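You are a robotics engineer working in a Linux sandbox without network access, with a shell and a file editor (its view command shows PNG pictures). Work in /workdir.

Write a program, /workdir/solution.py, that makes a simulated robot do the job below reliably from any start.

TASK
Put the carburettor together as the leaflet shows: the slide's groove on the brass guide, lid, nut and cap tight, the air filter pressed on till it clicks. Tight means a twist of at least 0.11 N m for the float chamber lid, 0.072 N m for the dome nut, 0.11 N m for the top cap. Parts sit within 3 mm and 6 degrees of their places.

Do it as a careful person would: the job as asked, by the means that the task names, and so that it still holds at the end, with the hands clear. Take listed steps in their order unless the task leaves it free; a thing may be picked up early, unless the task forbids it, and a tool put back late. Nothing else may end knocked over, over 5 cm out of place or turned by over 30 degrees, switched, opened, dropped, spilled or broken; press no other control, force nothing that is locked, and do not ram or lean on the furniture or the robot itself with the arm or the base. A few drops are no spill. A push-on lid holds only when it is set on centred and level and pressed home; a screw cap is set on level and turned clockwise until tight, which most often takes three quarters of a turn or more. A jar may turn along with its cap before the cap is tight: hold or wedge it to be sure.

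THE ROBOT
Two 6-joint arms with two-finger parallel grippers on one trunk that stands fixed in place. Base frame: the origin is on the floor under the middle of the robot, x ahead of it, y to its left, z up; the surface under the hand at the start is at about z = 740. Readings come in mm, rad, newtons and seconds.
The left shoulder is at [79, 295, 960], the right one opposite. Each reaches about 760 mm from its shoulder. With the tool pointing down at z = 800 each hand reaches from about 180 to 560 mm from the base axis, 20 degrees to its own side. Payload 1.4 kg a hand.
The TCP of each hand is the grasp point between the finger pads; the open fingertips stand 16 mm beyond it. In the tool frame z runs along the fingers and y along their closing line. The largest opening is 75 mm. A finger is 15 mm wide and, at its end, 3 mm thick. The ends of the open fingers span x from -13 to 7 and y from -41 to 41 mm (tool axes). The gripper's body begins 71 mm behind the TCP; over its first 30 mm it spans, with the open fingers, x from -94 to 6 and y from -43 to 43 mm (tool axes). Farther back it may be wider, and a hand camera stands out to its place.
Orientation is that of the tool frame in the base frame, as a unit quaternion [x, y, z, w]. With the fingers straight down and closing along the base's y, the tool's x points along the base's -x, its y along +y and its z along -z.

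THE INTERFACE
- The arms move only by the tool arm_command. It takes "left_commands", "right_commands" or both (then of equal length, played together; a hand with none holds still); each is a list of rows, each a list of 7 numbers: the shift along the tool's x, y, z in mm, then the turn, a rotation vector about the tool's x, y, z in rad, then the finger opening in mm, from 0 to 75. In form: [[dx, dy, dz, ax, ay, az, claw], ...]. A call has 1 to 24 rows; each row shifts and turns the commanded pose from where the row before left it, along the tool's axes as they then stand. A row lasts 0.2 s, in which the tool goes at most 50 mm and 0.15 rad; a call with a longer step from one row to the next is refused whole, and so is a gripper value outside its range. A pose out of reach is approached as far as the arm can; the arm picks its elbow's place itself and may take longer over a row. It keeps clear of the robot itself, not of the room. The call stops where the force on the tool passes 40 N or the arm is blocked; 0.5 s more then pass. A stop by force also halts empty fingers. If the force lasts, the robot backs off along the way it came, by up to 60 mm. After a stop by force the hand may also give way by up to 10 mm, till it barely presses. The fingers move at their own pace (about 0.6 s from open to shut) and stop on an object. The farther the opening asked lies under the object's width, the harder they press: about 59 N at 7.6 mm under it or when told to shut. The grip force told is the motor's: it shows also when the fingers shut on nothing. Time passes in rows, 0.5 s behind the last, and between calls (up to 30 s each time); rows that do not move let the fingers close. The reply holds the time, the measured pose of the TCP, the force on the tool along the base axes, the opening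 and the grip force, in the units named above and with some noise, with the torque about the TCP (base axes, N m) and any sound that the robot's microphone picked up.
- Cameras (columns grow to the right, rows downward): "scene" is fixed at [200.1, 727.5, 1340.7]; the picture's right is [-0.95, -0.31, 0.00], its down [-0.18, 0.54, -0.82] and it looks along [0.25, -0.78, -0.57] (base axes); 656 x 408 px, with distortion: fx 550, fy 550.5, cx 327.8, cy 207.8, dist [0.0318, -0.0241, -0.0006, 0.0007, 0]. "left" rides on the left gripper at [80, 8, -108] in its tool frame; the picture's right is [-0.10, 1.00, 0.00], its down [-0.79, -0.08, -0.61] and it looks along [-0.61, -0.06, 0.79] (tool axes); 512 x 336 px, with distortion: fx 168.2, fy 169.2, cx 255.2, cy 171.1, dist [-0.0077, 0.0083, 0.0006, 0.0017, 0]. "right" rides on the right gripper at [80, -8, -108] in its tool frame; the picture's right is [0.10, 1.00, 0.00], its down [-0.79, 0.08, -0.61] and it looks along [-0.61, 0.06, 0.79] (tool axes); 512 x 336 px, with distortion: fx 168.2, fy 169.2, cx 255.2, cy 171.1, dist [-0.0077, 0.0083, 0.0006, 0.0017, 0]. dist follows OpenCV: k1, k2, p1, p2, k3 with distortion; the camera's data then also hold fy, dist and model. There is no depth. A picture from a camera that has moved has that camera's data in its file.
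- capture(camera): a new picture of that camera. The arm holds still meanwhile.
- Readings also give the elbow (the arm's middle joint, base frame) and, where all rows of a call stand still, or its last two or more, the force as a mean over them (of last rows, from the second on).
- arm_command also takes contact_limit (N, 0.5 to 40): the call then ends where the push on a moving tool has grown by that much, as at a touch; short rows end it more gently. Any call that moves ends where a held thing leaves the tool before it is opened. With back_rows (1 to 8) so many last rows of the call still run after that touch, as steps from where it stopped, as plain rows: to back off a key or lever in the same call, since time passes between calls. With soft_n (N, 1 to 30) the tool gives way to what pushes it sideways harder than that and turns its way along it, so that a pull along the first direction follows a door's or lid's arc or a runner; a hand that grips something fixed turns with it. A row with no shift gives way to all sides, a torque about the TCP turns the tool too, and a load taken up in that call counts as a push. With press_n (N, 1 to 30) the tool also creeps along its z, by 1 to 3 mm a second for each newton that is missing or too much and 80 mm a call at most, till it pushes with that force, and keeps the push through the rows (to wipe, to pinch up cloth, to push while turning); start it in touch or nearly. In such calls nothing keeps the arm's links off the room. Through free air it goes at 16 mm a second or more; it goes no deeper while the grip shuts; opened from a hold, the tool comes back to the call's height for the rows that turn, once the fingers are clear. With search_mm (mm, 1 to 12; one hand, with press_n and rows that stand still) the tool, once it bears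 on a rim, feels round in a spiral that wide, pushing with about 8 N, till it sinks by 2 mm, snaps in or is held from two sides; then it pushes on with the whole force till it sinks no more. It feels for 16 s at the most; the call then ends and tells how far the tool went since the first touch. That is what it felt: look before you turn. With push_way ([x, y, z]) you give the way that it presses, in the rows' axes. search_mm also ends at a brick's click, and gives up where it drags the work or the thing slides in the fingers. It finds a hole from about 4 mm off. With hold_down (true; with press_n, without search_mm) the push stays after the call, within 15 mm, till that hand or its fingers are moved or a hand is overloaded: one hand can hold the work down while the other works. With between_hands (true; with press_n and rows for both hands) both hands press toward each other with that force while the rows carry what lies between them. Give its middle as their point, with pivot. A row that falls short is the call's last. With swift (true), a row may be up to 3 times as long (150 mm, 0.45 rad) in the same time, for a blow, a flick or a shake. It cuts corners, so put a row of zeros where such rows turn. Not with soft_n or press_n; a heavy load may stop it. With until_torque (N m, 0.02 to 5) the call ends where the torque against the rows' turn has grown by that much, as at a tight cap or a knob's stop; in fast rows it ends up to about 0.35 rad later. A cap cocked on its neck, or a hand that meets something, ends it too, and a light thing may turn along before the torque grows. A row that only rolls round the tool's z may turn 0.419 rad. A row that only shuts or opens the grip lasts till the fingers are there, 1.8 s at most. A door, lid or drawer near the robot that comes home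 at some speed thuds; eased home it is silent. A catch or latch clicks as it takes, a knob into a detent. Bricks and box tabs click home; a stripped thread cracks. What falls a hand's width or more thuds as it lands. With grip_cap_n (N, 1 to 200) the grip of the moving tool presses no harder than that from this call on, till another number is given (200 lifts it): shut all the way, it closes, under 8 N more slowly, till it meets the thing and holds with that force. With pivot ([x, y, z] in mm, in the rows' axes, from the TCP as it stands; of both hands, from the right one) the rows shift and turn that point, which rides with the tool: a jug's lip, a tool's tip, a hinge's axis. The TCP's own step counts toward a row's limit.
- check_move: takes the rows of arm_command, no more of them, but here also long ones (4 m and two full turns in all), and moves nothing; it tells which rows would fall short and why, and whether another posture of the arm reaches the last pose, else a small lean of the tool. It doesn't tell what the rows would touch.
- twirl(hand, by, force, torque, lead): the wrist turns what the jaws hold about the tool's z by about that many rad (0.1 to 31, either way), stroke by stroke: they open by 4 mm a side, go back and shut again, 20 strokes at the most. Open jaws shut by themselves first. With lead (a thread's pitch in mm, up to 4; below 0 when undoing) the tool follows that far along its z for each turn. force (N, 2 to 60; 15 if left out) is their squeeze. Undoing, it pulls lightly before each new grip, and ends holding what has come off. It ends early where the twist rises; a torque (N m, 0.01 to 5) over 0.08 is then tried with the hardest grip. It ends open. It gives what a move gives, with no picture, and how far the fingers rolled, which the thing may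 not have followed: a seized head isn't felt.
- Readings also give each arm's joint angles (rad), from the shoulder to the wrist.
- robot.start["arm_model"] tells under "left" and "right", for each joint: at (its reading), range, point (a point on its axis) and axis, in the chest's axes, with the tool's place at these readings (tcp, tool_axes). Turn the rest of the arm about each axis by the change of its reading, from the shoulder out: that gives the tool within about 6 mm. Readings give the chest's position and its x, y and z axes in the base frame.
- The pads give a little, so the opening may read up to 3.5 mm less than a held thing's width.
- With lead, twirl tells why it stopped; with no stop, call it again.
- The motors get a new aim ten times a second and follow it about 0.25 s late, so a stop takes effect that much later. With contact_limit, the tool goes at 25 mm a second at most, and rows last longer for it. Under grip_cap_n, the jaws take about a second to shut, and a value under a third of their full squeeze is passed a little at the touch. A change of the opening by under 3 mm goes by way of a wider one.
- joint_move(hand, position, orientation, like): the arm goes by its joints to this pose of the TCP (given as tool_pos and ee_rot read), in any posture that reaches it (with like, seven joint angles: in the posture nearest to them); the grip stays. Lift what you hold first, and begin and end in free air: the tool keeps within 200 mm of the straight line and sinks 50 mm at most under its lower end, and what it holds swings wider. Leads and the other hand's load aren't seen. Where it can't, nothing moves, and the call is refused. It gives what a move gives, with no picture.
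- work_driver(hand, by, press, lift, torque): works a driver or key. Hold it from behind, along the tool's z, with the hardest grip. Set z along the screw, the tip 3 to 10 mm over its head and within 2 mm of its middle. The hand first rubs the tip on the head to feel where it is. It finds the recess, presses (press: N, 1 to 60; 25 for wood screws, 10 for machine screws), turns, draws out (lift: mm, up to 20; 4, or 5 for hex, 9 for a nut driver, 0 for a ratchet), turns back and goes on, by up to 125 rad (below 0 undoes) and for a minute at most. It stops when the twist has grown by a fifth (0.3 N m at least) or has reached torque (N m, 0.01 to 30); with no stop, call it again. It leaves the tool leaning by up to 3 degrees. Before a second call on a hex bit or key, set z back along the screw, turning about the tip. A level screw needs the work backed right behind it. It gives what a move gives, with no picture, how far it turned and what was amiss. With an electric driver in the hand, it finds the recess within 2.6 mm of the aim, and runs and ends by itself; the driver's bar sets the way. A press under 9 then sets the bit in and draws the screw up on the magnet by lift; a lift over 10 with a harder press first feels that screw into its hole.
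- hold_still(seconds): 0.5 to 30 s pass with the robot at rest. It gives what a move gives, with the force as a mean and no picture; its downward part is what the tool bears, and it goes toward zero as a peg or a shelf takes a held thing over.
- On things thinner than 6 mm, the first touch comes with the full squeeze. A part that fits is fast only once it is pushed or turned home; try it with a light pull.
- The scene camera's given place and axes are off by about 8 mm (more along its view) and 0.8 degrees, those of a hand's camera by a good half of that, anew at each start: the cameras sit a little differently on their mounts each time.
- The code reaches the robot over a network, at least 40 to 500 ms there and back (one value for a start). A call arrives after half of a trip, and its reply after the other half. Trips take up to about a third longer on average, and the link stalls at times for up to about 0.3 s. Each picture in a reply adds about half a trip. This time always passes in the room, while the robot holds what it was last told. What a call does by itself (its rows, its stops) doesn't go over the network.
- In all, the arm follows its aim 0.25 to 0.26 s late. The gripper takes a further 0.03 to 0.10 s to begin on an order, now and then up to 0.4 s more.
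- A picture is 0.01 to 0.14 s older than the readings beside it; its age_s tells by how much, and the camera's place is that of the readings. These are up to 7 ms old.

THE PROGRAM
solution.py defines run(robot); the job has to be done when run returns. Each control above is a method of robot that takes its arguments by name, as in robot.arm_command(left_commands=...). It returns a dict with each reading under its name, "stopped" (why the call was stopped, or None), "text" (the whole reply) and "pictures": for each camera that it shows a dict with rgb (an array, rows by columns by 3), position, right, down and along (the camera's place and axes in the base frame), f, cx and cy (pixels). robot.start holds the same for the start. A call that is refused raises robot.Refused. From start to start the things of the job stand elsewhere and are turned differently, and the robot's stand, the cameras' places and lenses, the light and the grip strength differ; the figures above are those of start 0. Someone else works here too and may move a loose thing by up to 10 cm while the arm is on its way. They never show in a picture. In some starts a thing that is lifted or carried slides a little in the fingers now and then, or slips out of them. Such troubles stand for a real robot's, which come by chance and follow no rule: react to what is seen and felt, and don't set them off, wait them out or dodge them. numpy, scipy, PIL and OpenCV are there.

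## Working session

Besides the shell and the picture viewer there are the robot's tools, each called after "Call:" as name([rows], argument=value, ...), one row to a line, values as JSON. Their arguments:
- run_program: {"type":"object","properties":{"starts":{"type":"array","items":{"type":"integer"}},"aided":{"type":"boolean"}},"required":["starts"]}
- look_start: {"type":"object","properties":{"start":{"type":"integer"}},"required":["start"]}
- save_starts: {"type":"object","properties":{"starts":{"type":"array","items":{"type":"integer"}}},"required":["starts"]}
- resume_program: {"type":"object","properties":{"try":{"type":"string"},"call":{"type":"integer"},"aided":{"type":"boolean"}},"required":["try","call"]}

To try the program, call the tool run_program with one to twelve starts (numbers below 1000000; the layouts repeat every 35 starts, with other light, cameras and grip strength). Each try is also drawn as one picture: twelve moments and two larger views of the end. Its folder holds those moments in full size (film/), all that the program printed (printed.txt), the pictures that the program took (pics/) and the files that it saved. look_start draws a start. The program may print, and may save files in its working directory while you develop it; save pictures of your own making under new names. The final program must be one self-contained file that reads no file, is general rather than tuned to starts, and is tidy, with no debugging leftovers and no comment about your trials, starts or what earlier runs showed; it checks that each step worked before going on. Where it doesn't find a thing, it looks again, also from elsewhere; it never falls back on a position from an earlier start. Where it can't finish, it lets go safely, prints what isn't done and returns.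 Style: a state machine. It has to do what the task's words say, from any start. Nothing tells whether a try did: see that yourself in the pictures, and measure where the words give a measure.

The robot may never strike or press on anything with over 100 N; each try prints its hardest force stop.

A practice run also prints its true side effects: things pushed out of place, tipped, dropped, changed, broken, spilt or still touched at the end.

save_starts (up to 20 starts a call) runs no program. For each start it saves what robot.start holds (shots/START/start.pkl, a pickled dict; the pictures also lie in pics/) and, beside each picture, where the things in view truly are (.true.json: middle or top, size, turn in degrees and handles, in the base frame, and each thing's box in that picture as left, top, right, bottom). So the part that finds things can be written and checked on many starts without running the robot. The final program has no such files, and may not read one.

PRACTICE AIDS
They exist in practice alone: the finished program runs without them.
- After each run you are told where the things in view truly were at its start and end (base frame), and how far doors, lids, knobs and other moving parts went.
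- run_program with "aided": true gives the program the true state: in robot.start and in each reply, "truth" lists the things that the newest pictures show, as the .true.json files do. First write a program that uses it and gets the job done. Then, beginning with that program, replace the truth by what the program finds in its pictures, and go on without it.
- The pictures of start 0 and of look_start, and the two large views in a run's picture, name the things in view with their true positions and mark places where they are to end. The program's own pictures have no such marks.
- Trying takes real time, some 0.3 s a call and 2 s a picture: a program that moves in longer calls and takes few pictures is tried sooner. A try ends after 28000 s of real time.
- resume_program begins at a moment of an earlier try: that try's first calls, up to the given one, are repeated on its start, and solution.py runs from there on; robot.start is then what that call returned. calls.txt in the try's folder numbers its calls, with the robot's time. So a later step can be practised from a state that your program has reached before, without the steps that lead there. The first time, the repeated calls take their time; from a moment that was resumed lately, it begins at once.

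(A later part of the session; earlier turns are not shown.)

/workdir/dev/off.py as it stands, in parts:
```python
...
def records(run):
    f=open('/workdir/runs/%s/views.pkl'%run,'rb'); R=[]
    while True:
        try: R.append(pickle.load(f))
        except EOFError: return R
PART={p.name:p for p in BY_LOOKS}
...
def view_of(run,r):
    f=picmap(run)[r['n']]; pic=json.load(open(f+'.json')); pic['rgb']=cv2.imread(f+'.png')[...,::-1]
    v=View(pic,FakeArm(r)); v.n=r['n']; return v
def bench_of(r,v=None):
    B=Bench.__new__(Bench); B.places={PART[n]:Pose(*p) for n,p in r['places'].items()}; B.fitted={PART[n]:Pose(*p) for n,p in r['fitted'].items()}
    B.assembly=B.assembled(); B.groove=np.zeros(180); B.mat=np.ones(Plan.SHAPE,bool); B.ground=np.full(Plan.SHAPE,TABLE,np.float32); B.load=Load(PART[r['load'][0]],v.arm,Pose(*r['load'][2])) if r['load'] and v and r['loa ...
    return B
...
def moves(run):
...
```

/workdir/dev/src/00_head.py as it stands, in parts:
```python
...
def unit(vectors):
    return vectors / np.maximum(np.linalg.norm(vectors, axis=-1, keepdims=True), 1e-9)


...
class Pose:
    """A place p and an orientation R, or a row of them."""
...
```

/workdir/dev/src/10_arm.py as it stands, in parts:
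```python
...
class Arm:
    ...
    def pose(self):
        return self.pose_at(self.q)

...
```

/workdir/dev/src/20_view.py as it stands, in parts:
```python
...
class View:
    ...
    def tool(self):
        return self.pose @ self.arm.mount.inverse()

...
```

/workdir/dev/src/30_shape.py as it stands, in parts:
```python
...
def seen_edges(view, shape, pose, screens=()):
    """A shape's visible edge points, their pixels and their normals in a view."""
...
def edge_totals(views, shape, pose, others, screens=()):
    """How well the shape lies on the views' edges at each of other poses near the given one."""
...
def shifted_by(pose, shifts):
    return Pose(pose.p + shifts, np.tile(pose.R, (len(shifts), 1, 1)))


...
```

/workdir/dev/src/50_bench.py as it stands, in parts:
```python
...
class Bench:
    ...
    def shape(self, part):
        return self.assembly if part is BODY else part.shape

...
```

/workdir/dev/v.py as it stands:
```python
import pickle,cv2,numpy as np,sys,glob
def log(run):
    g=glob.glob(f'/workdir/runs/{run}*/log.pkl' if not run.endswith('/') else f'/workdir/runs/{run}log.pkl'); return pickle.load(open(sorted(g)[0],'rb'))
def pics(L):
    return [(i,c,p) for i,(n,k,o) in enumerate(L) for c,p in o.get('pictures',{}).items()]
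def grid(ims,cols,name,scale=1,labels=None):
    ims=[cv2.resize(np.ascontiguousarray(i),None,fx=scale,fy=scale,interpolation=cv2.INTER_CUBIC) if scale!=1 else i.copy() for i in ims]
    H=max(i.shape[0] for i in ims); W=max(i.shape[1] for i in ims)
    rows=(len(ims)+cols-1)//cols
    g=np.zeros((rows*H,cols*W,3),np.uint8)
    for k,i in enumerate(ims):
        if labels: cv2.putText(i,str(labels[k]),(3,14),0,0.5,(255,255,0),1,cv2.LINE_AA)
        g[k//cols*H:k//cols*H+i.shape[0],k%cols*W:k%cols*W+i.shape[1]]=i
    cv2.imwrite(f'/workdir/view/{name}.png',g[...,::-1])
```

```bash
cd /workdir/runs; for r in 034_start2 034_start27 034_start5; do echo == $r; grep -m1 -B7 "left the tool" $r/log.txt | cut -c1-130; done; echo; sed -n 36,50p 036_start3/log.txt | cut -c1-170; sed -n 100,135p 036_start3/log.txt | grep -v -E "groove|search" | cut -c1-150; echo; sed -n 785,800p 036_start2/log.txt | cut -c1-10 | head -0; grep -A12 -B8 "load spring.*SLID" 036_start2/log.txt | cut -c1-150
```

```text
== 034_start2
 647  1285    sight body [ 0.1  0.  -0.2] 0.32 vs(14.4 -4.7 0.0 y11)
 647  1285    search body [288.6 -22.6] 0.26
 647  1285 CHOOSE slide
 647  1285 STRAIGHTEN slide
 649  1290    sight body [ 0.1  0.1 -0.1] 0.57 vs(11.9 -0.7 0.0 y0)
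 649  1290    spout 10.8 TRUE(uni 327,-5 z61 y-152 t0) TRUE(bod 298,-19 z0 y-162 t0)
 651  1293    sight body [ 0.1  0.  -0.1] 0.52 vs(12.0 -0.7 0.0 y0)
 659  1310    [arm_command] {'stopped': 'stopped in row 2 (right hand): the held thing left the tool; the commanded pose is now th
== 034_start27
 529  1092    sight body [ 0.3  0.  -0.3] 0.55 vs(-10.4 3.6 0.0 y-0)
 529  1092    spout 34.8 TRUE(uni 380,-35 z61 y95 t0) TRUE(bod 389,-4 z0 y61 t0)
 530  1095    [arm_command] {'stops so far': '1, the hardest at 40 N'}
 531  1095    sight body [ 0.1  0.1 -0. ] 0.55 vs(-10.3 3.8 0.0 y-0)
 532  1098    [arm_command] {'stops so far': '1, the hardest at 40 N'}
 533  1100    [arm_command] {'stops so far': '1, the hardest at 40 N'}
 534  1102    [arm_command] {'stops so far': '1, the hardest at 40 N'}
 535  1104    [arm_command] {'stopped': 'stopped in row 2 (left hand): the held thing left the tool; the commanded pose is now the
== 034_start5
 544  1090    sight body [ 0.2 -0.   0. ] 0.54 vs(14.6 1.5 0.0 y0)
 552  1106    combed 7.0 [ 0.4 -3.8  4.8]
 554  1110 CHOOSE slide
 554  1110 STRAIGHTEN slide
 556  1112    sight body [-2.2 -7.3  4.8] 0.57 vs(13.7 0.9 0.0 y1)
 556  1112    spout -11.3 TRUE(uni 409,-42 z61 y-109 t0) TRUE(bod 408,-75 z0 y-98 t0)
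 558  1114    sight body [ 0.2  0.  -0. ] 0.52 vs(13.9 0.9 0.0 y1)
 566  1130    [arm_command] {'stopped': 'stopped in row 2 (right hand): the held thing left the tool; the commanded pose is now th

  68   192 CHECK float
  70   193    sight body [ 0.3 -0.1  0. ] 0.41 vs(3.3 3.5 0.0 y0)
  70   193    CHECKED float proud 0.0 share 0.00 TRUE(flo 491,-25 z12 y-2 t0) TRUE(bod 493,1 z0 y76 t0)
  70   193 CHOOSE lid
  70   193    errand body left lean 20 (array([290.,  60.]), 165)
  70   193 FETCH lid
  75   214    sight body [ 0.4 -0.1  0.2] 0.55 vs(3.7 3.3 0.0 y0)
  77   217    sight body [-0.3 -0.2  0.2] 0.54 vs(3.5 3.1 0.0 y1)
  83   229    grip miss [ 1.5 -0.8  4.6] opening 26.3
  87   234    load body [-0.1 -1.1 -0.2] 0.49 vs(3.0 3.1 0.2 y1) 
  87   234 SET_DOWN lid
  91   247    load body [ 0.   0.1 -0.1] 0.54 vs(2.2 2.8 0.2 y1) 
  96   257    stood [288.6  60.1 740.2] missing 2.1
 100   262    sight body [ 0.5  0.9 -0.5] 0.57 vs(2.2 2.6 0.0 y-1)
 100   262 CHOOSE lid
 207   545    12 views [('body', 'vs(2.2 2.4 0.0 y-0)'), ('filter', 'vs(3.1 2.3 0.0)'), ('union', 'vs(2.7 3.4 0.4 y0)'), ('lid', 'vs(1.8 3.6 0.0)'), (
 207   545 CHOOSE lid
 207   545    errand lid left lean 0 None
 207   545 FETCH lid
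 210   562    sight lid [ 0.  -0.2  0. ] 0.70 vs(1.8 3.4 0.0)
 212   566    sight lid [0.1 0.2 0. ] 0.62 vs(1.9 3.5 0.0)
 218   578    grip miss [ 1.1 -0.5  2.8] opening 40.6
 222   582    load lid [ 0.  -0.7  0. ] 0.52 vs(1.3 3.5 0.1) 
 222   582 CARRY lid
 224   588    load lid [ 0.1 -0.2  0. ] 0.56 vs(2.0 2.8 0.5) 
 224   588    sight body [-0.1  0.1 -0.1] 0.55 vs(2.1 2.5 0.0 y-0)
 224   588 INSERT lid
 226   591    load lid [-0.1  0.   0. ] 0.57 vs(1.8 2.6 0.4) 
 226   591    sight body [ 0.  -0.1 -0.1] 0.52 vs(2.1 2.4 0.0 y-1)
 226   591    aim [-2.3  1.7  9.4]
 229   596    sight body [-0.1 -0.   0.1] 0.57 vs(2.0 2.4 0.0 y-0)
 229   596    aim [-3.2  1.1  5.3]
 233   602    sight body [-0.  0.  0.] 0.51 vs(2.0 2.5 0.0 y-0)
 233   602    aim [-2.9  1.4  6.3]
 234   605    entered [ 0.3 -0.5 -0.7]
 238   611    sight body [ 0.1  0.3 -0.2] 0.44 vs(2.0 2.7 0.0 y0)
 238   611    inserted [-0.4 -0.2 -1.6] vs(1.4 3.0 0.4)
 238   611 SCREW lid
 242   618    sight body [ 0.1 -0.7  0.4] 0.46 vs(2.2 2.2 0.0 y1)
 242   618    stroke -74 along 0 turned 74 proud 3.8 share 0.64 op 40.6 tip 51.4 lag -34 0.11 TRUE(lid 332,46 z48 y-124 t0)
 242   618 REGRIP lid
 246   628    grip miss [-0.1 -0.1  0.8] opening 40.3
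 246   628 SCREW lid
 250   635    sight body [ 0.3  0.3 -0.7] 0.48 vs(2.4 2.2 0.0 y0)
 250   635    stroke -74 along -1 turned 148 proud 3.4 share 0.64 op 40.3 tip 52.7 lag -27 0.11 TRUE(lid 332,45 z48 y162 t0)
 250   635 REGRIP lid
 254   644    grip miss [-0.3 -0.1 -0.5] opening 40.0
 254   644 SCREW lid

 779  1509    load spring [-0.1 -0.3  0. ] 0.42 vs(11.4 0.0 1.0 TILT3) 
 779  1509    sight body [-0.  -0.1 -0.1] 0.58 vs(11.0 0.2 0.0 y0)
 779  1509    aim [ 4.  -3.2 10. ]
 783  1514    sight body [-0.1  0.   0. ] 0.58 vs(10.9 0.2 0.0 y1)
 783  1514    aim [ 3.4 -1.   7.4]
 784  1517    entered [1.3 0.2 0.5]
 789  1524    sight body [0.2 0.1 0. ] 0.53 vs(11.1 0.3 0.0 y1)
 789  1524    inserted [-6.7 -1.3 -5.5] vs(8.5 0.0 -1.5 TILT20)
 792  1528    load spring [6.5 0.2 0. ] 0.31 vs(3.1 0.4 -5.0 TILT22) SLID
 792  1528    sight body [-0.  -0.   0.2] 0.53 vs(11.0 0.2 0.0 y-0)
 793  1530 SET_DOWN spring
 795  1535    load spring [-0.1  0.1  0. ] 0.17 vs(7.5 7.4 -5.0 TILT22) 
 798  1541    stood [254.  -69.9 737.1] missing -0.9
 802  1545    sight spring [ 3.  -3.4  0. ] 0.26 vs(7.0 8.7 0.0)
 802  1545    search spring [262.1 -82.6] 0.47 0.33
 802  1545 CHOOSE spring
 802  1545    errand spring left lean 0 None
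 802  1545 FETCH spring
 804  1549    sight spring [ 0.1 -0.2  0. ] 0.55 vs(12.2 -0.8 0.0)
 806  1551    sight spring [ 0. -0.  0.] 0.47 vs(12.2 -0.8 0.0)
 809  1557    grip miss [ 0.9 -0.3  0.5] opening 11.7
```

```bash
cd /workdir/dev; cat > t29.py <<'E'
from off import *
for d in sorted(glob.glob('/workdir/runs/03[2-6]*')):
    if os.path.exists(d+'/views.pkl'): moves(d.split('/')[-1])
E
python t29.py 2>&1 | cut -c1-150 | head -50; cd ../runs; sed -n 50,58p 036_start3/log.txt | cut -c1-150; for s in 0 5 12 27 2 3; do grep -B1 -E "^ *[0-9]+ +[0-9]+ CHECK (lid|nut|cap)" 036_start$s/log.txt | grep stroke | awk '{printf "%s/%s p%s | ", $6,$8,$10}'; echo; done
```

```text
   032_start0 body calls 287 295 SURVEY nut [422. 151. 740.] -> [411. 156. 740.] tilt 0
   032_start5 float calls 30 38 FETCH float [ 570. -165.  740.] -> [554. -87. 740.] tilt 0
   034_start12 body calls 62 66 CHECK float [452. 124. 740.] -> [449. 127. 740.] tilt 0
   034_start12 nut calls 426 434 SCREW lid [264.   3. 740.] -> [260.   8. 740.] tilt 0
   034_start2 body calls 388 394 INSERT nut [425.  16. 740.] -> [421.  18. 740.] tilt 0
   034_start2 body calls 590 602 STRAIGHTEN slide [417.  26. 740.] -> [415.  32. 740.] tilt 0
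   034_start2 body calls 637 647 STRAIGHTEN slide [300. -23. 740.] -> [298. -19. 740.] tilt 0
   034_start2 body calls 651 667 STRAIGHTEN slide [298. -19. 740.] -> [294. -12. 740.] tilt 0
   034_start2 body calls 671 683 STRAIGHTEN slide [294. -12. 740.] -> [292.  -2. 740.] tilt 0
   034_start2 body calls 690 706 SURVEY slide [292.  -2. 740.] -> [293.   6. 740.] tilt 0
   034_start2 body calls 742 754 STRAIGHTEN slide [293.   6. 740.] -> [284.   6. 740.] tilt 0
   034_start2 body calls 760 772 STRAIGHTEN slide [284.   6. 740.] -> [286.  12. 740.] tilt 0
   034_start2 body calls 776 785 STRAIGHTEN slide [286.  12. 740.] -> [289.  16. 740.] tilt 0
   034_start2 body calls 789 798 STRAIGHTEN slide [289.  16. 740.] -> [292.  19. 740.] tilt 0
   034_start2 filter calls 789 798 STRAIGHTEN slide [329.  71. 740.] -> [342.  74. 740.] tilt 0
   034_start27 body calls 514 523 STRAIGHTEN slide [359. -15. 740.] -> [389.  -4. 740.] tilt 0
   034_start27 body calls 531 543 STRAIGHTEN slide [389.  -4. 740.] -> [397. -13. 740.] tilt 0
   034_start27 cap calls 531 543 STRAIGHTEN slide [451.  -3. 740.] -> [470.  -8. 740.] tilt 0
   034_start27 body calls 547 559 STRAIGHTEN slide [397. -13. 740.] -> [406. -34. 740.] tilt 0
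   034_start27 body calls 596 608 STRAIGHTEN slide [311.   7. 740.] -> [326.  17. 740.] tilt 0
   034_start3 union calls 297 299 FETCH union [399.  26. 740.] -> [492.  56. 740.] tilt 0
   034_start5 float calls 30 38 FETCH float [ 570. -165.  740.] -> [ 520. -179.  740.] tilt 0
   034_start5 body calls 506 518 STRAIGHTEN slide [398. -64. 740.] -> [404. -64. 740.] tilt 0
   034_start5 body calls 528 536 STRAIGHTEN slide [404. -64. 740.] -> [411. -69. 740.] tilt 0
   034_start5 body calls 544 556 STRAIGHTEN slide [411. -69. 740.] -> [408. -75. 740.] tilt 0
   034_start5 body calls 558 574 STRAIGHTEN slide [408. -75. 740.] -> [412. -74. 740.] tilt 0
   036_start0 cap calls 566 571 FETCH cap [333.  -1. 740.] -> [348.  90. 740.] tilt 0
   036_start0 body calls 799 819 SET_DOWN filter [377. 107. 740.] -> [437.   4. 735.] tilt 93
   036_start0 body calls 819 832 SET_DOWN filter [437.   4. 735.] -> [461. -19. 721.] tilt 88
   036_start2 body calls 1012 1031 SET_DOWN filter [359. -44. 740.] -> [351.  67. 740.] tilt 90
   036_start2 body calls 1031 1041 SET_DOWN filter [351.  67. 740.] -> [349.  60. 736.] tilt 79
   036_start27 body calls 217 224 FETCH union [353. -39. 740.] -> [354. -27. 740.] tilt 0
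   036_start27 union calls 217 224 FETCH union [236. -62. 740.] -> [235. -66. 740.] tilt 2
   036_start27 filter calls 1114 1119 FETCH filter [419. -80. 740.] -> [438.  18. 740.] tilt 0
   036_start3 lid calls 111 122 SURVEY lid [356. 156. 740.] -> [361. 151. 740.] tilt 0
   036_start3 cap calls 294 301 SCREW lid [318. -13. 740.] -> [ 330. -109.  740.] tilt 0
 100   262 CHOOSE lid
 100   262    errand lid left lean 0 None
 100   262 FETCH lid
 103   273    sight lid [ 0.2 -0.1  0. ] 0.73 vs(1.5 3.4 0.0)
 105   276    sight lid [ 0.2 -0.1  0. ] 0.69 vs(1.6 3.3 0.0)
 110   286    grip miss [-0.  -0.4  0.3] opening 40.3
 113   292    [arm_command] {'stopped': 'stopped in row 6 (left hand): the held thing left the tool; the commanded pose is now the measured one', 'sto
 115   294 TROUBLE FETCH the arm stopped: stopped in row 6 (left hand): the held thing left the tool; the commanded pose is now the measured one
 115   294 RECOVER lid
-24/1068 p0.5 | -44/2164 p1.7 | -29/1079 p0.5 | 
-12/1081 p0.4 | -37/2171 p1.2 | -35/1073 p0.2 | 
-13/1057 p0.2 | -25/2183 p1.3 | 
-11/1080 p0.6 | -38/2170 p1.2 | -35/1073 p0.6 | 
-9/1067 p0.7 | -16/2192 p0.3 | -36/1073 p0.2 | 
-15/1076 p0.9 | -29/2179 p0.6 | -35/1073 p0.3 | 
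```

```bash
cd /workdir/dev; sed -n 1,94p src/30_shape.py; cat > t30.py <<'E'
from off import *
import collections
rows=collections.defaultdict(list)
for run in sys.argv[1:]:
    first=None
    for r in records(run):
        if not r['load']: first=None; continue
        if r['load'][1]!=r['side'] or r['state'] in('PUSH_ON',): continue
        if first is None or first[0]!=r['load'][0] or r['state']=='FETCH': first=r['load']
        v=view_of(run,r); B=bench_of(r,v); part=PART[first[0]]; shape=B.shape(part)
        known=v.tool@Pose(*first[2])
        across = unit(np.cross(v.tool.R[:, 1], known([0, 0, shape.height / 2]) - v.pose.p))
        s=np.arange(-8,8.1,0.5)
        pts=seen_edges(v,shape,known,())[0]
        T=edge_totals([v],shape,known,shifted_by(known,np.outer(s,across)))/max(len(pts),1)
        k=T[np.abs(s)<=1.01].max(); far=np.abs(s)>1.6; b=T[far].max()
        rows[part.name].append((k,b,s[far][T[far].argmax()],len(pts),run[4:],r['n'],r['truth'].get(part.name,{}).get('tilt',-1)))
for n,R in rows.items():
    K=np.array([x[:4] for x in R]); print(n,len(R),'pts',np.median(K[:,3]),'known',np.percentile(K[:,0],[5,50]),'ratio',np.percentile(K[:,1]/np.maximum(K[:,0],.01),[50,90,100]))
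    for x in sorted(R,key=lambda x:-x[1]/max(x[0],.01))[:4]: print('     %.2f %.2f %.1f %d'%x[:4],*x[4:])
E
python t30.py 036_start0 036_start2 036_start3 036_start5 036_start12 036_start27 034_start2
```

```text
# ---------------------------------------------------------------- fitting outlines

class Solid:
    """A turned shape: its outline of (radius, height) from the foot up, and the circles that show."""

    def __init__(self, outline, rims=(), at=None):
        self.radii, self.heights = np.array(outline, float).T
        self.heights = self.heights + 1e-6 * np.arange(len(outline))
        self.rims, self.at = rims, at or Pose()
        rings = []
        for ends in zip(outline, outline[1:]):
            for radius, height in np.linspace(*ends, int(length(np.subtract(*ends)) / 4) + 2):
                rings.append(circle(radius, height, int(1.6 * radius) + 3))
        self.skin = self.at(np.vstack(rings))

    def moved(self, pose):
        return Solid(np.c_[self.radii, self.heights], self.rims, pose @ self.at)

    def holds(self, points, margin=0.3):
        local = (points - self.at.p) @ self.at.R
        height = local[..., 2]
        return ((height > self.heights[0] + margin) & (height < self.heights[-1] - margin)
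                & (np.hypot(local[..., 0], local[..., 1]) < np.interp(height, self.heights, self.radii) - margin))

    def edges(self, eye):
        """Points and tangents of the rims and of the outline as seen from eye."""
        eye = self.at.inverse()(eye)
        points, tangents = [np.zeros((0, 3))], [np.zeros((0, 3))]
        for radius, height in self.rims:
            points.append(circle(radius, height, int(12 + 2.6 * radius)))
            tangents.append(unit(np.cross(UP, points[-1])))
        for i in range(len(self.radii) - 1):
            out, up = np.diff(self.radii[i:i + 2])[0], np.diff(self.heights[i:i + 2])[0]
            if up < 0.5:
                continue
            count = int(np.ceil(np.hypot(out, up) / 1.5))
            share = (np.arange(count) + 0.5) / count
            radius, height = self.radii[i] + out * share, self.heights[i] + up * share
            cosine = (radius + out / up * (eye[2] - height)) / max(np.hypot(*eye[:2]), 1e-6)
            radius, height, cosine = (values[np.abs(cosine) < 1] for values in (radius, height, cosine))
            for side in (-1, 1):
                angle = heading(eye) + side * np.arccos(cosine)
                points.append(np.c_[radius * np.cos(angle), radius * np.sin(angle), height])
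                tangents.append(unit(np.c_[out * np.cos(angle), out * np.sin(angle), np.full(len(angle), up)]))
        return self.at(np.vstack(points)), np.vstack(tangents) @ self.at.R.T


class Shape:
    """Solids that move together."""

    STEPS = np.array([0.7, 1.5, 2.5, 4, 6, 8, 11, 14, 18, 23, 29, 36, 44, 54, 66, 80])

    def __init__(self, solids):
        self.solids = solids
        self.skin = np.vstack([solid.skin for solid in solids])
        self.radius = float(np.hypot(*self.skin[:, :2].T).max())
        self.height = float(self.skin[:, 2].max())

    def hides(self, points, eye):
        probes = points[:, None] + unit(eye - points)[:, None] * self.STEPS[:, None]
        return np.any([solid.holds(probes).any(1) for solid in self.solids], 0)

    def edges(self, eye):
        points, tangents = (np.vstack(values) for values in zip(*[solid.edges(eye) for solid in self.solids]))
        seen = ~self.hides(points, eye)
        return points[seen], tangents[seen]


def seen_edges(view, shape, pose, screens=()):
    """A shape's visible edge points, their pixels and their normals in a view."""
    points, tangents = shape.edges(pose.inverse()(view.pose.p))
    world = pose(points)
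    pixels = view.project(world)
    along = unit(view.project(world + 0.2 * tangents @ pose.R.T) - pixels)
    seen = view.shows(world)
    for screen, place in screens:
        if length((place.p - pose.p)[:2]) < screen.radius + shape.radius + 80:
            seen &= ~screen.hides(place.inverse()(world), place.inverse()(view.pose.p))
    return points[seen], pixels[seen], np.c_[-along[seen, 1], along[seen, 0]]


def edge_strength(view, pixels, normals):
    """How sharply the colour changes across the normals, and along them."""
    slopes = view.sample(view.slopes[0], pixels), view.sample(view.slopes[1], pixels)
    x, y = normals[..., :1], normals[..., 1:]
    return (np.linalg.norm(slopes[0] * x + slopes[1] * y, axis=-1),
            np.linalg.norm(slopes[1] * x - slopes[0] * y, axis=-1))


def edge_score(view, pixels, normals):
    across, along = edge_strength(view, pixels, normals)
    return np.tanh(across / 0.1) - np.tanh(along / 0.1)


float 38 pts 106.0 known [0.2  0.35] ratio [0.48 0.71 0.92]
     0.14 0.13 -5.5 105 start5 82 1
     0.43 0.34 5.0 116 start12 67 1
     0.39 0.29 5.0 116 start12 63 1
     0.29 0.21 8.0 105 start5 66 1
lid 47 pts 124.0 known [0.3  0.39] ratio [0.67 0.8  1.34]
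     0.06 0.08 7.0 130 start3 164 24
     0.30 0.26 3.0 124 start5 108 1
     0.30 0.26 3.5 124 start5 110 1
     0.27 0.22 2.0 124 start5 115 0
union 41 pts 85.0 known [0.2  0.35] ratio [0.74 0.93 1.65]
     0.12 0.20 5.0 75 start2 364 1
     0.17 0.23 -2.0 75 start2 351 0
     0.22 0.24 -2.0 75 start2 356 1
     0.31 0.32 -2.0 75 start2 349 0
nut 58 pts 14.0 known [0.   0.25] ratio [0.81 1.83 3.09]
     0.09 0.27 -3.5 14 start2 357 1
     0.07 0.19 -3.0 14 start2 467 0
     0.10 0.26 -3.5 14 start2 439 0
     0.13 0.28 -3.0 15 start2 384 0
slide 45 pts 52.0 known [0.17 0.29] ratio [0.88 1.07 1.69]
     0.17 0.28 7.0 50 start5 513 2
     0.20 0.29 8.0 50 start5 511 2
     0.31 0.38 2.0 52 start12 621 1
     0.21 0.26 2.0 47 start3 633 1
spring 56 pts 29.0 known [0.16 0.27] ratio [0.62 0.99 3.82]
     0.13 0.48 7.5 26 start2 792 22
     0.09 0.22 8.0 26 start2 795 22
     0.20 0.35 2.0 26 start2 789 20
     0.25 0.27 -2.0 37 start12 668 6
cap 38 pts 77.0 known [0.34 0.41] ratio [0.66 0.85 1.7 ]
     0.20 0.34 5.0 77 start5 574 0
     0.46 0.57 2.5 77 start5 577 1
     0.33 0.32 2.0 76 start5 602 1
     0.34 0.30 2.5 77 start12 709 0
body 26 pts 449.0 known [0.3  0.33] ratio [0.73 0.8  0.84]
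     0.34 0.29 2.0 449 start27 759 0
     0.32 0.27 2.0 449 start27 756 1
     0.36 0.29 2.0 536 start2 588 1
     0.35 0.27 2.0 451 start27 730 1
filter 116 pts 137.0 known [0.3  0.45] ratio [0.8  1.07 3.02]
     0.16 0.48 4.5 134 start3 852 0
     0.18 0.48 4.5 134 start3 850 1
     0.18 0.39 4.5 131 start3 881 2
     0.16 0.33 4.0 140 start3 978 6
```

```bash
cd /workdir/runs; grep -H "SLID" 036_start3/log.txt 036_start5/log.txt 036_start12/log.txt | cut -c5-130; echo; awk '$1>=560 && $1<=582' 036_start5/log.txt | grep -v search | cut -c1-120;  awk '$1>=500 && $1<=520' 036_start5/log.txt | grep -E "load|inserted|sight slide" | cut -c1-120; echo; awk '$1>=836 && $1<=856' 036_start3/log.txt | grep -v search | cut -c1-120; awk '$1>=340 && $1<=368' 034_start2/log.txt | grep -E "load|inserted|sight union" | cut -c1-120
```

```text
start3/log.txt: 164   430    load lid [-3.9  0.1 -0. ] 0.17 vs(-3.7 20.9 31.2 TILT24) SLID
start3/log.txt: 402   950    load nut [4.  0.1 0. ] 0.07 vs(-0.2 3.8 -1.7) SLID
start3/log.txt: 406   960    load nut [-3.6 -0.2 -0. ] 0.18 vs(3.2 3.0 0.0) SLID
start3/log.txt: 824  1884    load filter [ 2.3 -0.  -0. ] 0.38 vs(1.5 3.5 -0.3 TILT89) SLID
start3/log.txt: 828  1902    load filter [-2.3  0.1 -0. ] 0.38 vs(3.0 2.9 1.1) SLID
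start3/log.txt: 850  1939    load filter [4.5 0.1 0. ] 0.40 vs(2.6 1.4 1.2) SLID
start3/log.txt: 877  1993    load filter [ 1.9  0.2 -0. ] 0.37 vs(2.2 4.1 0.2 TILT90) SLID
start3/log.txt: 974  2215    load filter [ 2.  -0.1 -0. ] 0.19 vs(2.6 3.4 2.0 TILT84) SLID
start3/log.txt: 978  2232    load filter [ 2.  -0.1 -0. ] 0.35 vs(1.9 -0.6 0.5 TILT6) SLID
start5/log.txt: 574  1091    load cap [ 3.   0.1 -0. ] 0.39 vs(12.3 -1.2 3.1) SLID
start5/log.txt: 730  1393    load filter [ 2.2  0.2 -0. ] 0.39 vs(12.8 0.2 -0.3 TILT90) SLID
start5/log.txt: 733  1404    load filter [-2.1 -0.   0. ] 0.56 vs(15.5 0.6 0.7) SLID
start5/log.txt: 756  1440    load filter [2.2 0.  0. ] 0.48 vs(13.3 0.6 -1.4 TILT90) SLID
start5/log.txt: 759  1451    load filter [-2.3 -0.2 -0. ] 0.44 vs(15.3 -0.7 0.8) SLID

 560  1066    sight body [ 0.2 -0.  -0.1] 0.49 vs(15.0 0.9 0.0 y0)
 560  1066    CHECKED spring proud -0.7 share 0.49 TRUE(spr 384,-75 z54 y-139 t0) TRUE(bod 399,-61 z0 y-126 t0)
 560  1066 CHOOSE cap
 560  1066    errand cap right lean 0 None
 560  1066 FETCH cap
 563  1074    sight cap [0.3 0.2 0. ] 0.70 vs(13.9 -0.2 0.5)
 565  1076    sight cap [0.1 0.1 0. ] 0.70 vs(14.0 -0.0 0.5)
 567  1079    grip miss [ 0.8  1.  -0.9] opening 32.2
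 571  1083    load cap [-0.1  0.5 -0. ] 0.73 vs(14.1 -0.0 -0.0) 
 571  1083 CARRY cap
 574  1091    load cap [ 3.   0.1 -0. ] 0.39 vs(12.3 -1.2 3.1) SLID
 574  1091 SET_DOWN cap
 577  1099    load cap [-0.5  0.  -0. ] 0.65 vs(12.8 0.3 2.9) 
 581  1106    stood [ 334.3 -160.8  742.7] missing 4.7
 500   979    load slide [-0. -0. -0.] 0.50 vs(14.5 0.2 0.0 y-2) 
 502   981    load slide [ 0.2  0.1 -0. ] 0.55 vs(13.7 0.8 -0.7 y-2) 
 518  1004    inserted [  0.5  -0.3 -17.5] vs(14.2 -0.0 -1.0 y-2)

 837  1918    sight filter [-2.  -4.8  0. ] 0.42 vs(2.0 -1.0 0.0)
 837  1918 CHOOSE filter
 837  1918    errand filter right lean 50 None
 837  1918 FETCH filter
 839  1921    sight filter [0.5 1.4 0. ] 0.59 vs(2.5 0.4 0.0)
 841  1924    not located
 841  1924    sight filter [-0.2  1.2  0. ] 0.33 vs(2.3 1.6 0.0)
 846  1934    grip miss [0.5 0.7 1.1] opening 47.0
 847  1934    not located
 850  1939    load filter [4.5 0.1 0. ] 0.40 vs(2.6 1.4 1.2) SLID
 850  1939 SET_DOWN filter
 852  1942    load filter [ 0.1 -0.   0. ] 0.41 vs(3.3 1.9 1.0) 
 346   656    load union [ 0.1  0.3 -0. ] 0.71 vs(12.1 -0.7 0.3 y2)
 349   667    load union [ 3.3  0.1 -0. ] 0.33 vs(11.0 2.7 0.3 y17)
 364   689    inserted [ -1.4   0.3 -17.5] vs(10.9 2.6 -0.1 y17)
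```

```bash
cd /workdir/runs; for s in 0 5 12 27 2 3; do echo == $s; grep -E "spout|stroke.*TRUE\(nut" 036_start$s/log.txt | awk '/spout/{gsub(/[y)]/,"",$8); gsub(/[y)]/,"",$13); d=$8-$13; if(d>180)d-=360; if(d<-180)d+=360; printf "[%s spout %s true %s] ", $1,$4,d; p=1} /stroke/{ if(p) printf "(%s al %s tot %s) ",$4,$6,$8 }'; echo; done; cd ../dev; sed -n 1,75p src/20_view.py
```

```text
== 0
[402 spout None true -3] [404 spout -3.8 true -3] [418 spout None true 0] [420 spout 0.1 true 0] (-89 al -44 tot 2164) [435 spout -1.8 true -1] 
== 5
[428 spout 12.7 true 11] [440 spout 0.1 true 0] (-89 al -37 tot 2171) [454 spout -0.7 true -2] 
== 12
[568 spout -1.1 true -2] (-89 al -25 tot 2183) [583 spout -2.2 true -4] 
== 27
[451 spout -0.9 true -2] (-88 al -38 tot 2170) [465 spout -3.4 true -2] 
== 2
[663 spout 0.9 true 2] (-89 al -16 tot 2192) [681 spout 0.9 true 2] 
== 3
[576 spout -1.7 true -3] (-88 al -29 tot 2179) [590 spout -3.1 true -4] 
# ---------------------------------------------------------------- pictures

def given_pose(picture):
    axes = np.array([picture["right"], picture["down"], picture["along"]]).T
    return Pose(picture["position"], Rotation.from_matrix(axes).as_matrix())


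def grey_of_gripper(picture):
    """The camera's colour cast, read off the grey gripper that is always in its picture."""
    colour = picture["rgb"][285:330, 225:285].reshape(-1, 3).mean(0) + 2
    return (colour / colour.mean()).astype(np.float32)


class View:
    """A picture without lens distortion and colour cast, with the place of its camera."""

    def __init__(self, picture, arm):
        self.arm, self.q, self.opening = arm, arm.q, arm.opening
        self.pose = arm.pose @ arm.mount
        self.K = np.array([[picture["f"], 0, picture["cx"]], [0, picture["fy"], picture["cy"]], [0, 0, 1]])
        self.size = picture["rgb"].shape[1::-1]
        maps = cv2.initUndistortRectifyMap(self.K, np.array(picture["dist"], float), None, self.K,
                                           self.size, cv2.CV_32FC1)
        rgb = cv2.remap(picture["rgb"].astype(np.float32), *maps, cv2.INTER_CUBIC)
        inside = cv2.remap(np.ones(maps[0].shape, np.uint8), *maps, cv2.INTER_NEAREST)
        self.valid = cv2.erode(inside, np.ones((5, 5), np.uint8), borderValue=0)
        self.rgb = (np.maximum(rgb, 0) + 2) / arm.cast
        self.light = np.log(self.rgb @ np.float32([0.4, 0.45, 0.15]))
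        smooth = np.log(blur(self.rgb, 0.8))
        self.red, self.yellow = smooth[..., 0] - smooth[..., 1], smooth[..., 1] - smooth[..., 2]
        bench = (self.red > 0.13) & (self.red < 0.42) & (self.yellow > 0.08) & (self.yellow < 0.42)
        bench = cv2.morphologyEx(bench.astype(np.uint8), cv2.MORPH_OPEN, np.ones((3, 3), np.uint8))
        self.bench = cv2.morphologyEx(bench, cv2.MORPH_CLOSE, np.ones((3, 3), np.uint8)) & self.valid
        tones = blur(self.rgb @ np.float32([[0.35, 2, 0], [0.45, -2, 1.6], [0.2, 0, -1.6]]), 0.6)
        level = blur(tones[..., 0], 3)[..., None] + 15
        self.slopes = [cv2.Scharr(tones, -1, *way) / 32 / level for way in ((1, 0), (0, 1))]
        self.past_hand = None

    @property
    def tool(self):
        return self.pose @ self.arm.mount.inverse()

    def shows(self, points):
        """Which points lie inside the picture and not behind the hand."""
        pixels = self.project(points)
        inside = ((pixels > 3) & (pixels < np.array(self.size) - 4)).all(1)
        ahead = (points - self.pose.p) @ self.pose.R[:, 2] > 20
        return inside & ahead & ~Hand(self.tool, self.opening).hides(points, self.pose.p)

    def free_of(self, things):
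        """A mask of the pixels in which neither the hand nor one of the things shows."""
        if self.past_hand is None:
            rows, columns = np.mgrid[2:self.size[1]:4, 2:self.size[0]:4]
            far = self.pose(300 * self.rays(np.c_[columns.ravel(), rows.ravel()]))
            hidden = Hand(self.tool, self.opening).hides(far, self.pose.p, 2.5).reshape(rows.shape)
            self.past_hand = cv2.resize(np.uint8(~hidden), self.size) & self.valid
        free = self.past_hand.copy()
        for shape, place in things:
            for solid in shape.solids:
                points = place(solid.skin[::3])
                if ((points - self.pose.p) @ self.pose.R[:, 2]).min() > 15:
                    hull = cv2.convexHull(self.project(points).round().astype(np.int32))
                    cv2.fillConvexPoly(free, hull, 0)
                    cv2.polylines(free, [hull], True, 0, 2)
        return free.astype(np.float32)

    def likeness(self, colour, pixels):
        red, yellow, red_spread, yellow_spread = colour
        return np.exp(-((self.sample(self.red, pixels) - red) / red_spread) ** 2
                      - ((self.sample(self.yellow, pixels) - yellow) / yellow_spread) ** 2)

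    def project(self, points, camera=None):
        camera = camera or self.pose
        local = (points - camera.p) @ camera.R
        return (local / np.maximum(local[..., 2:], 1.0)) @ self.K[:2].T
```

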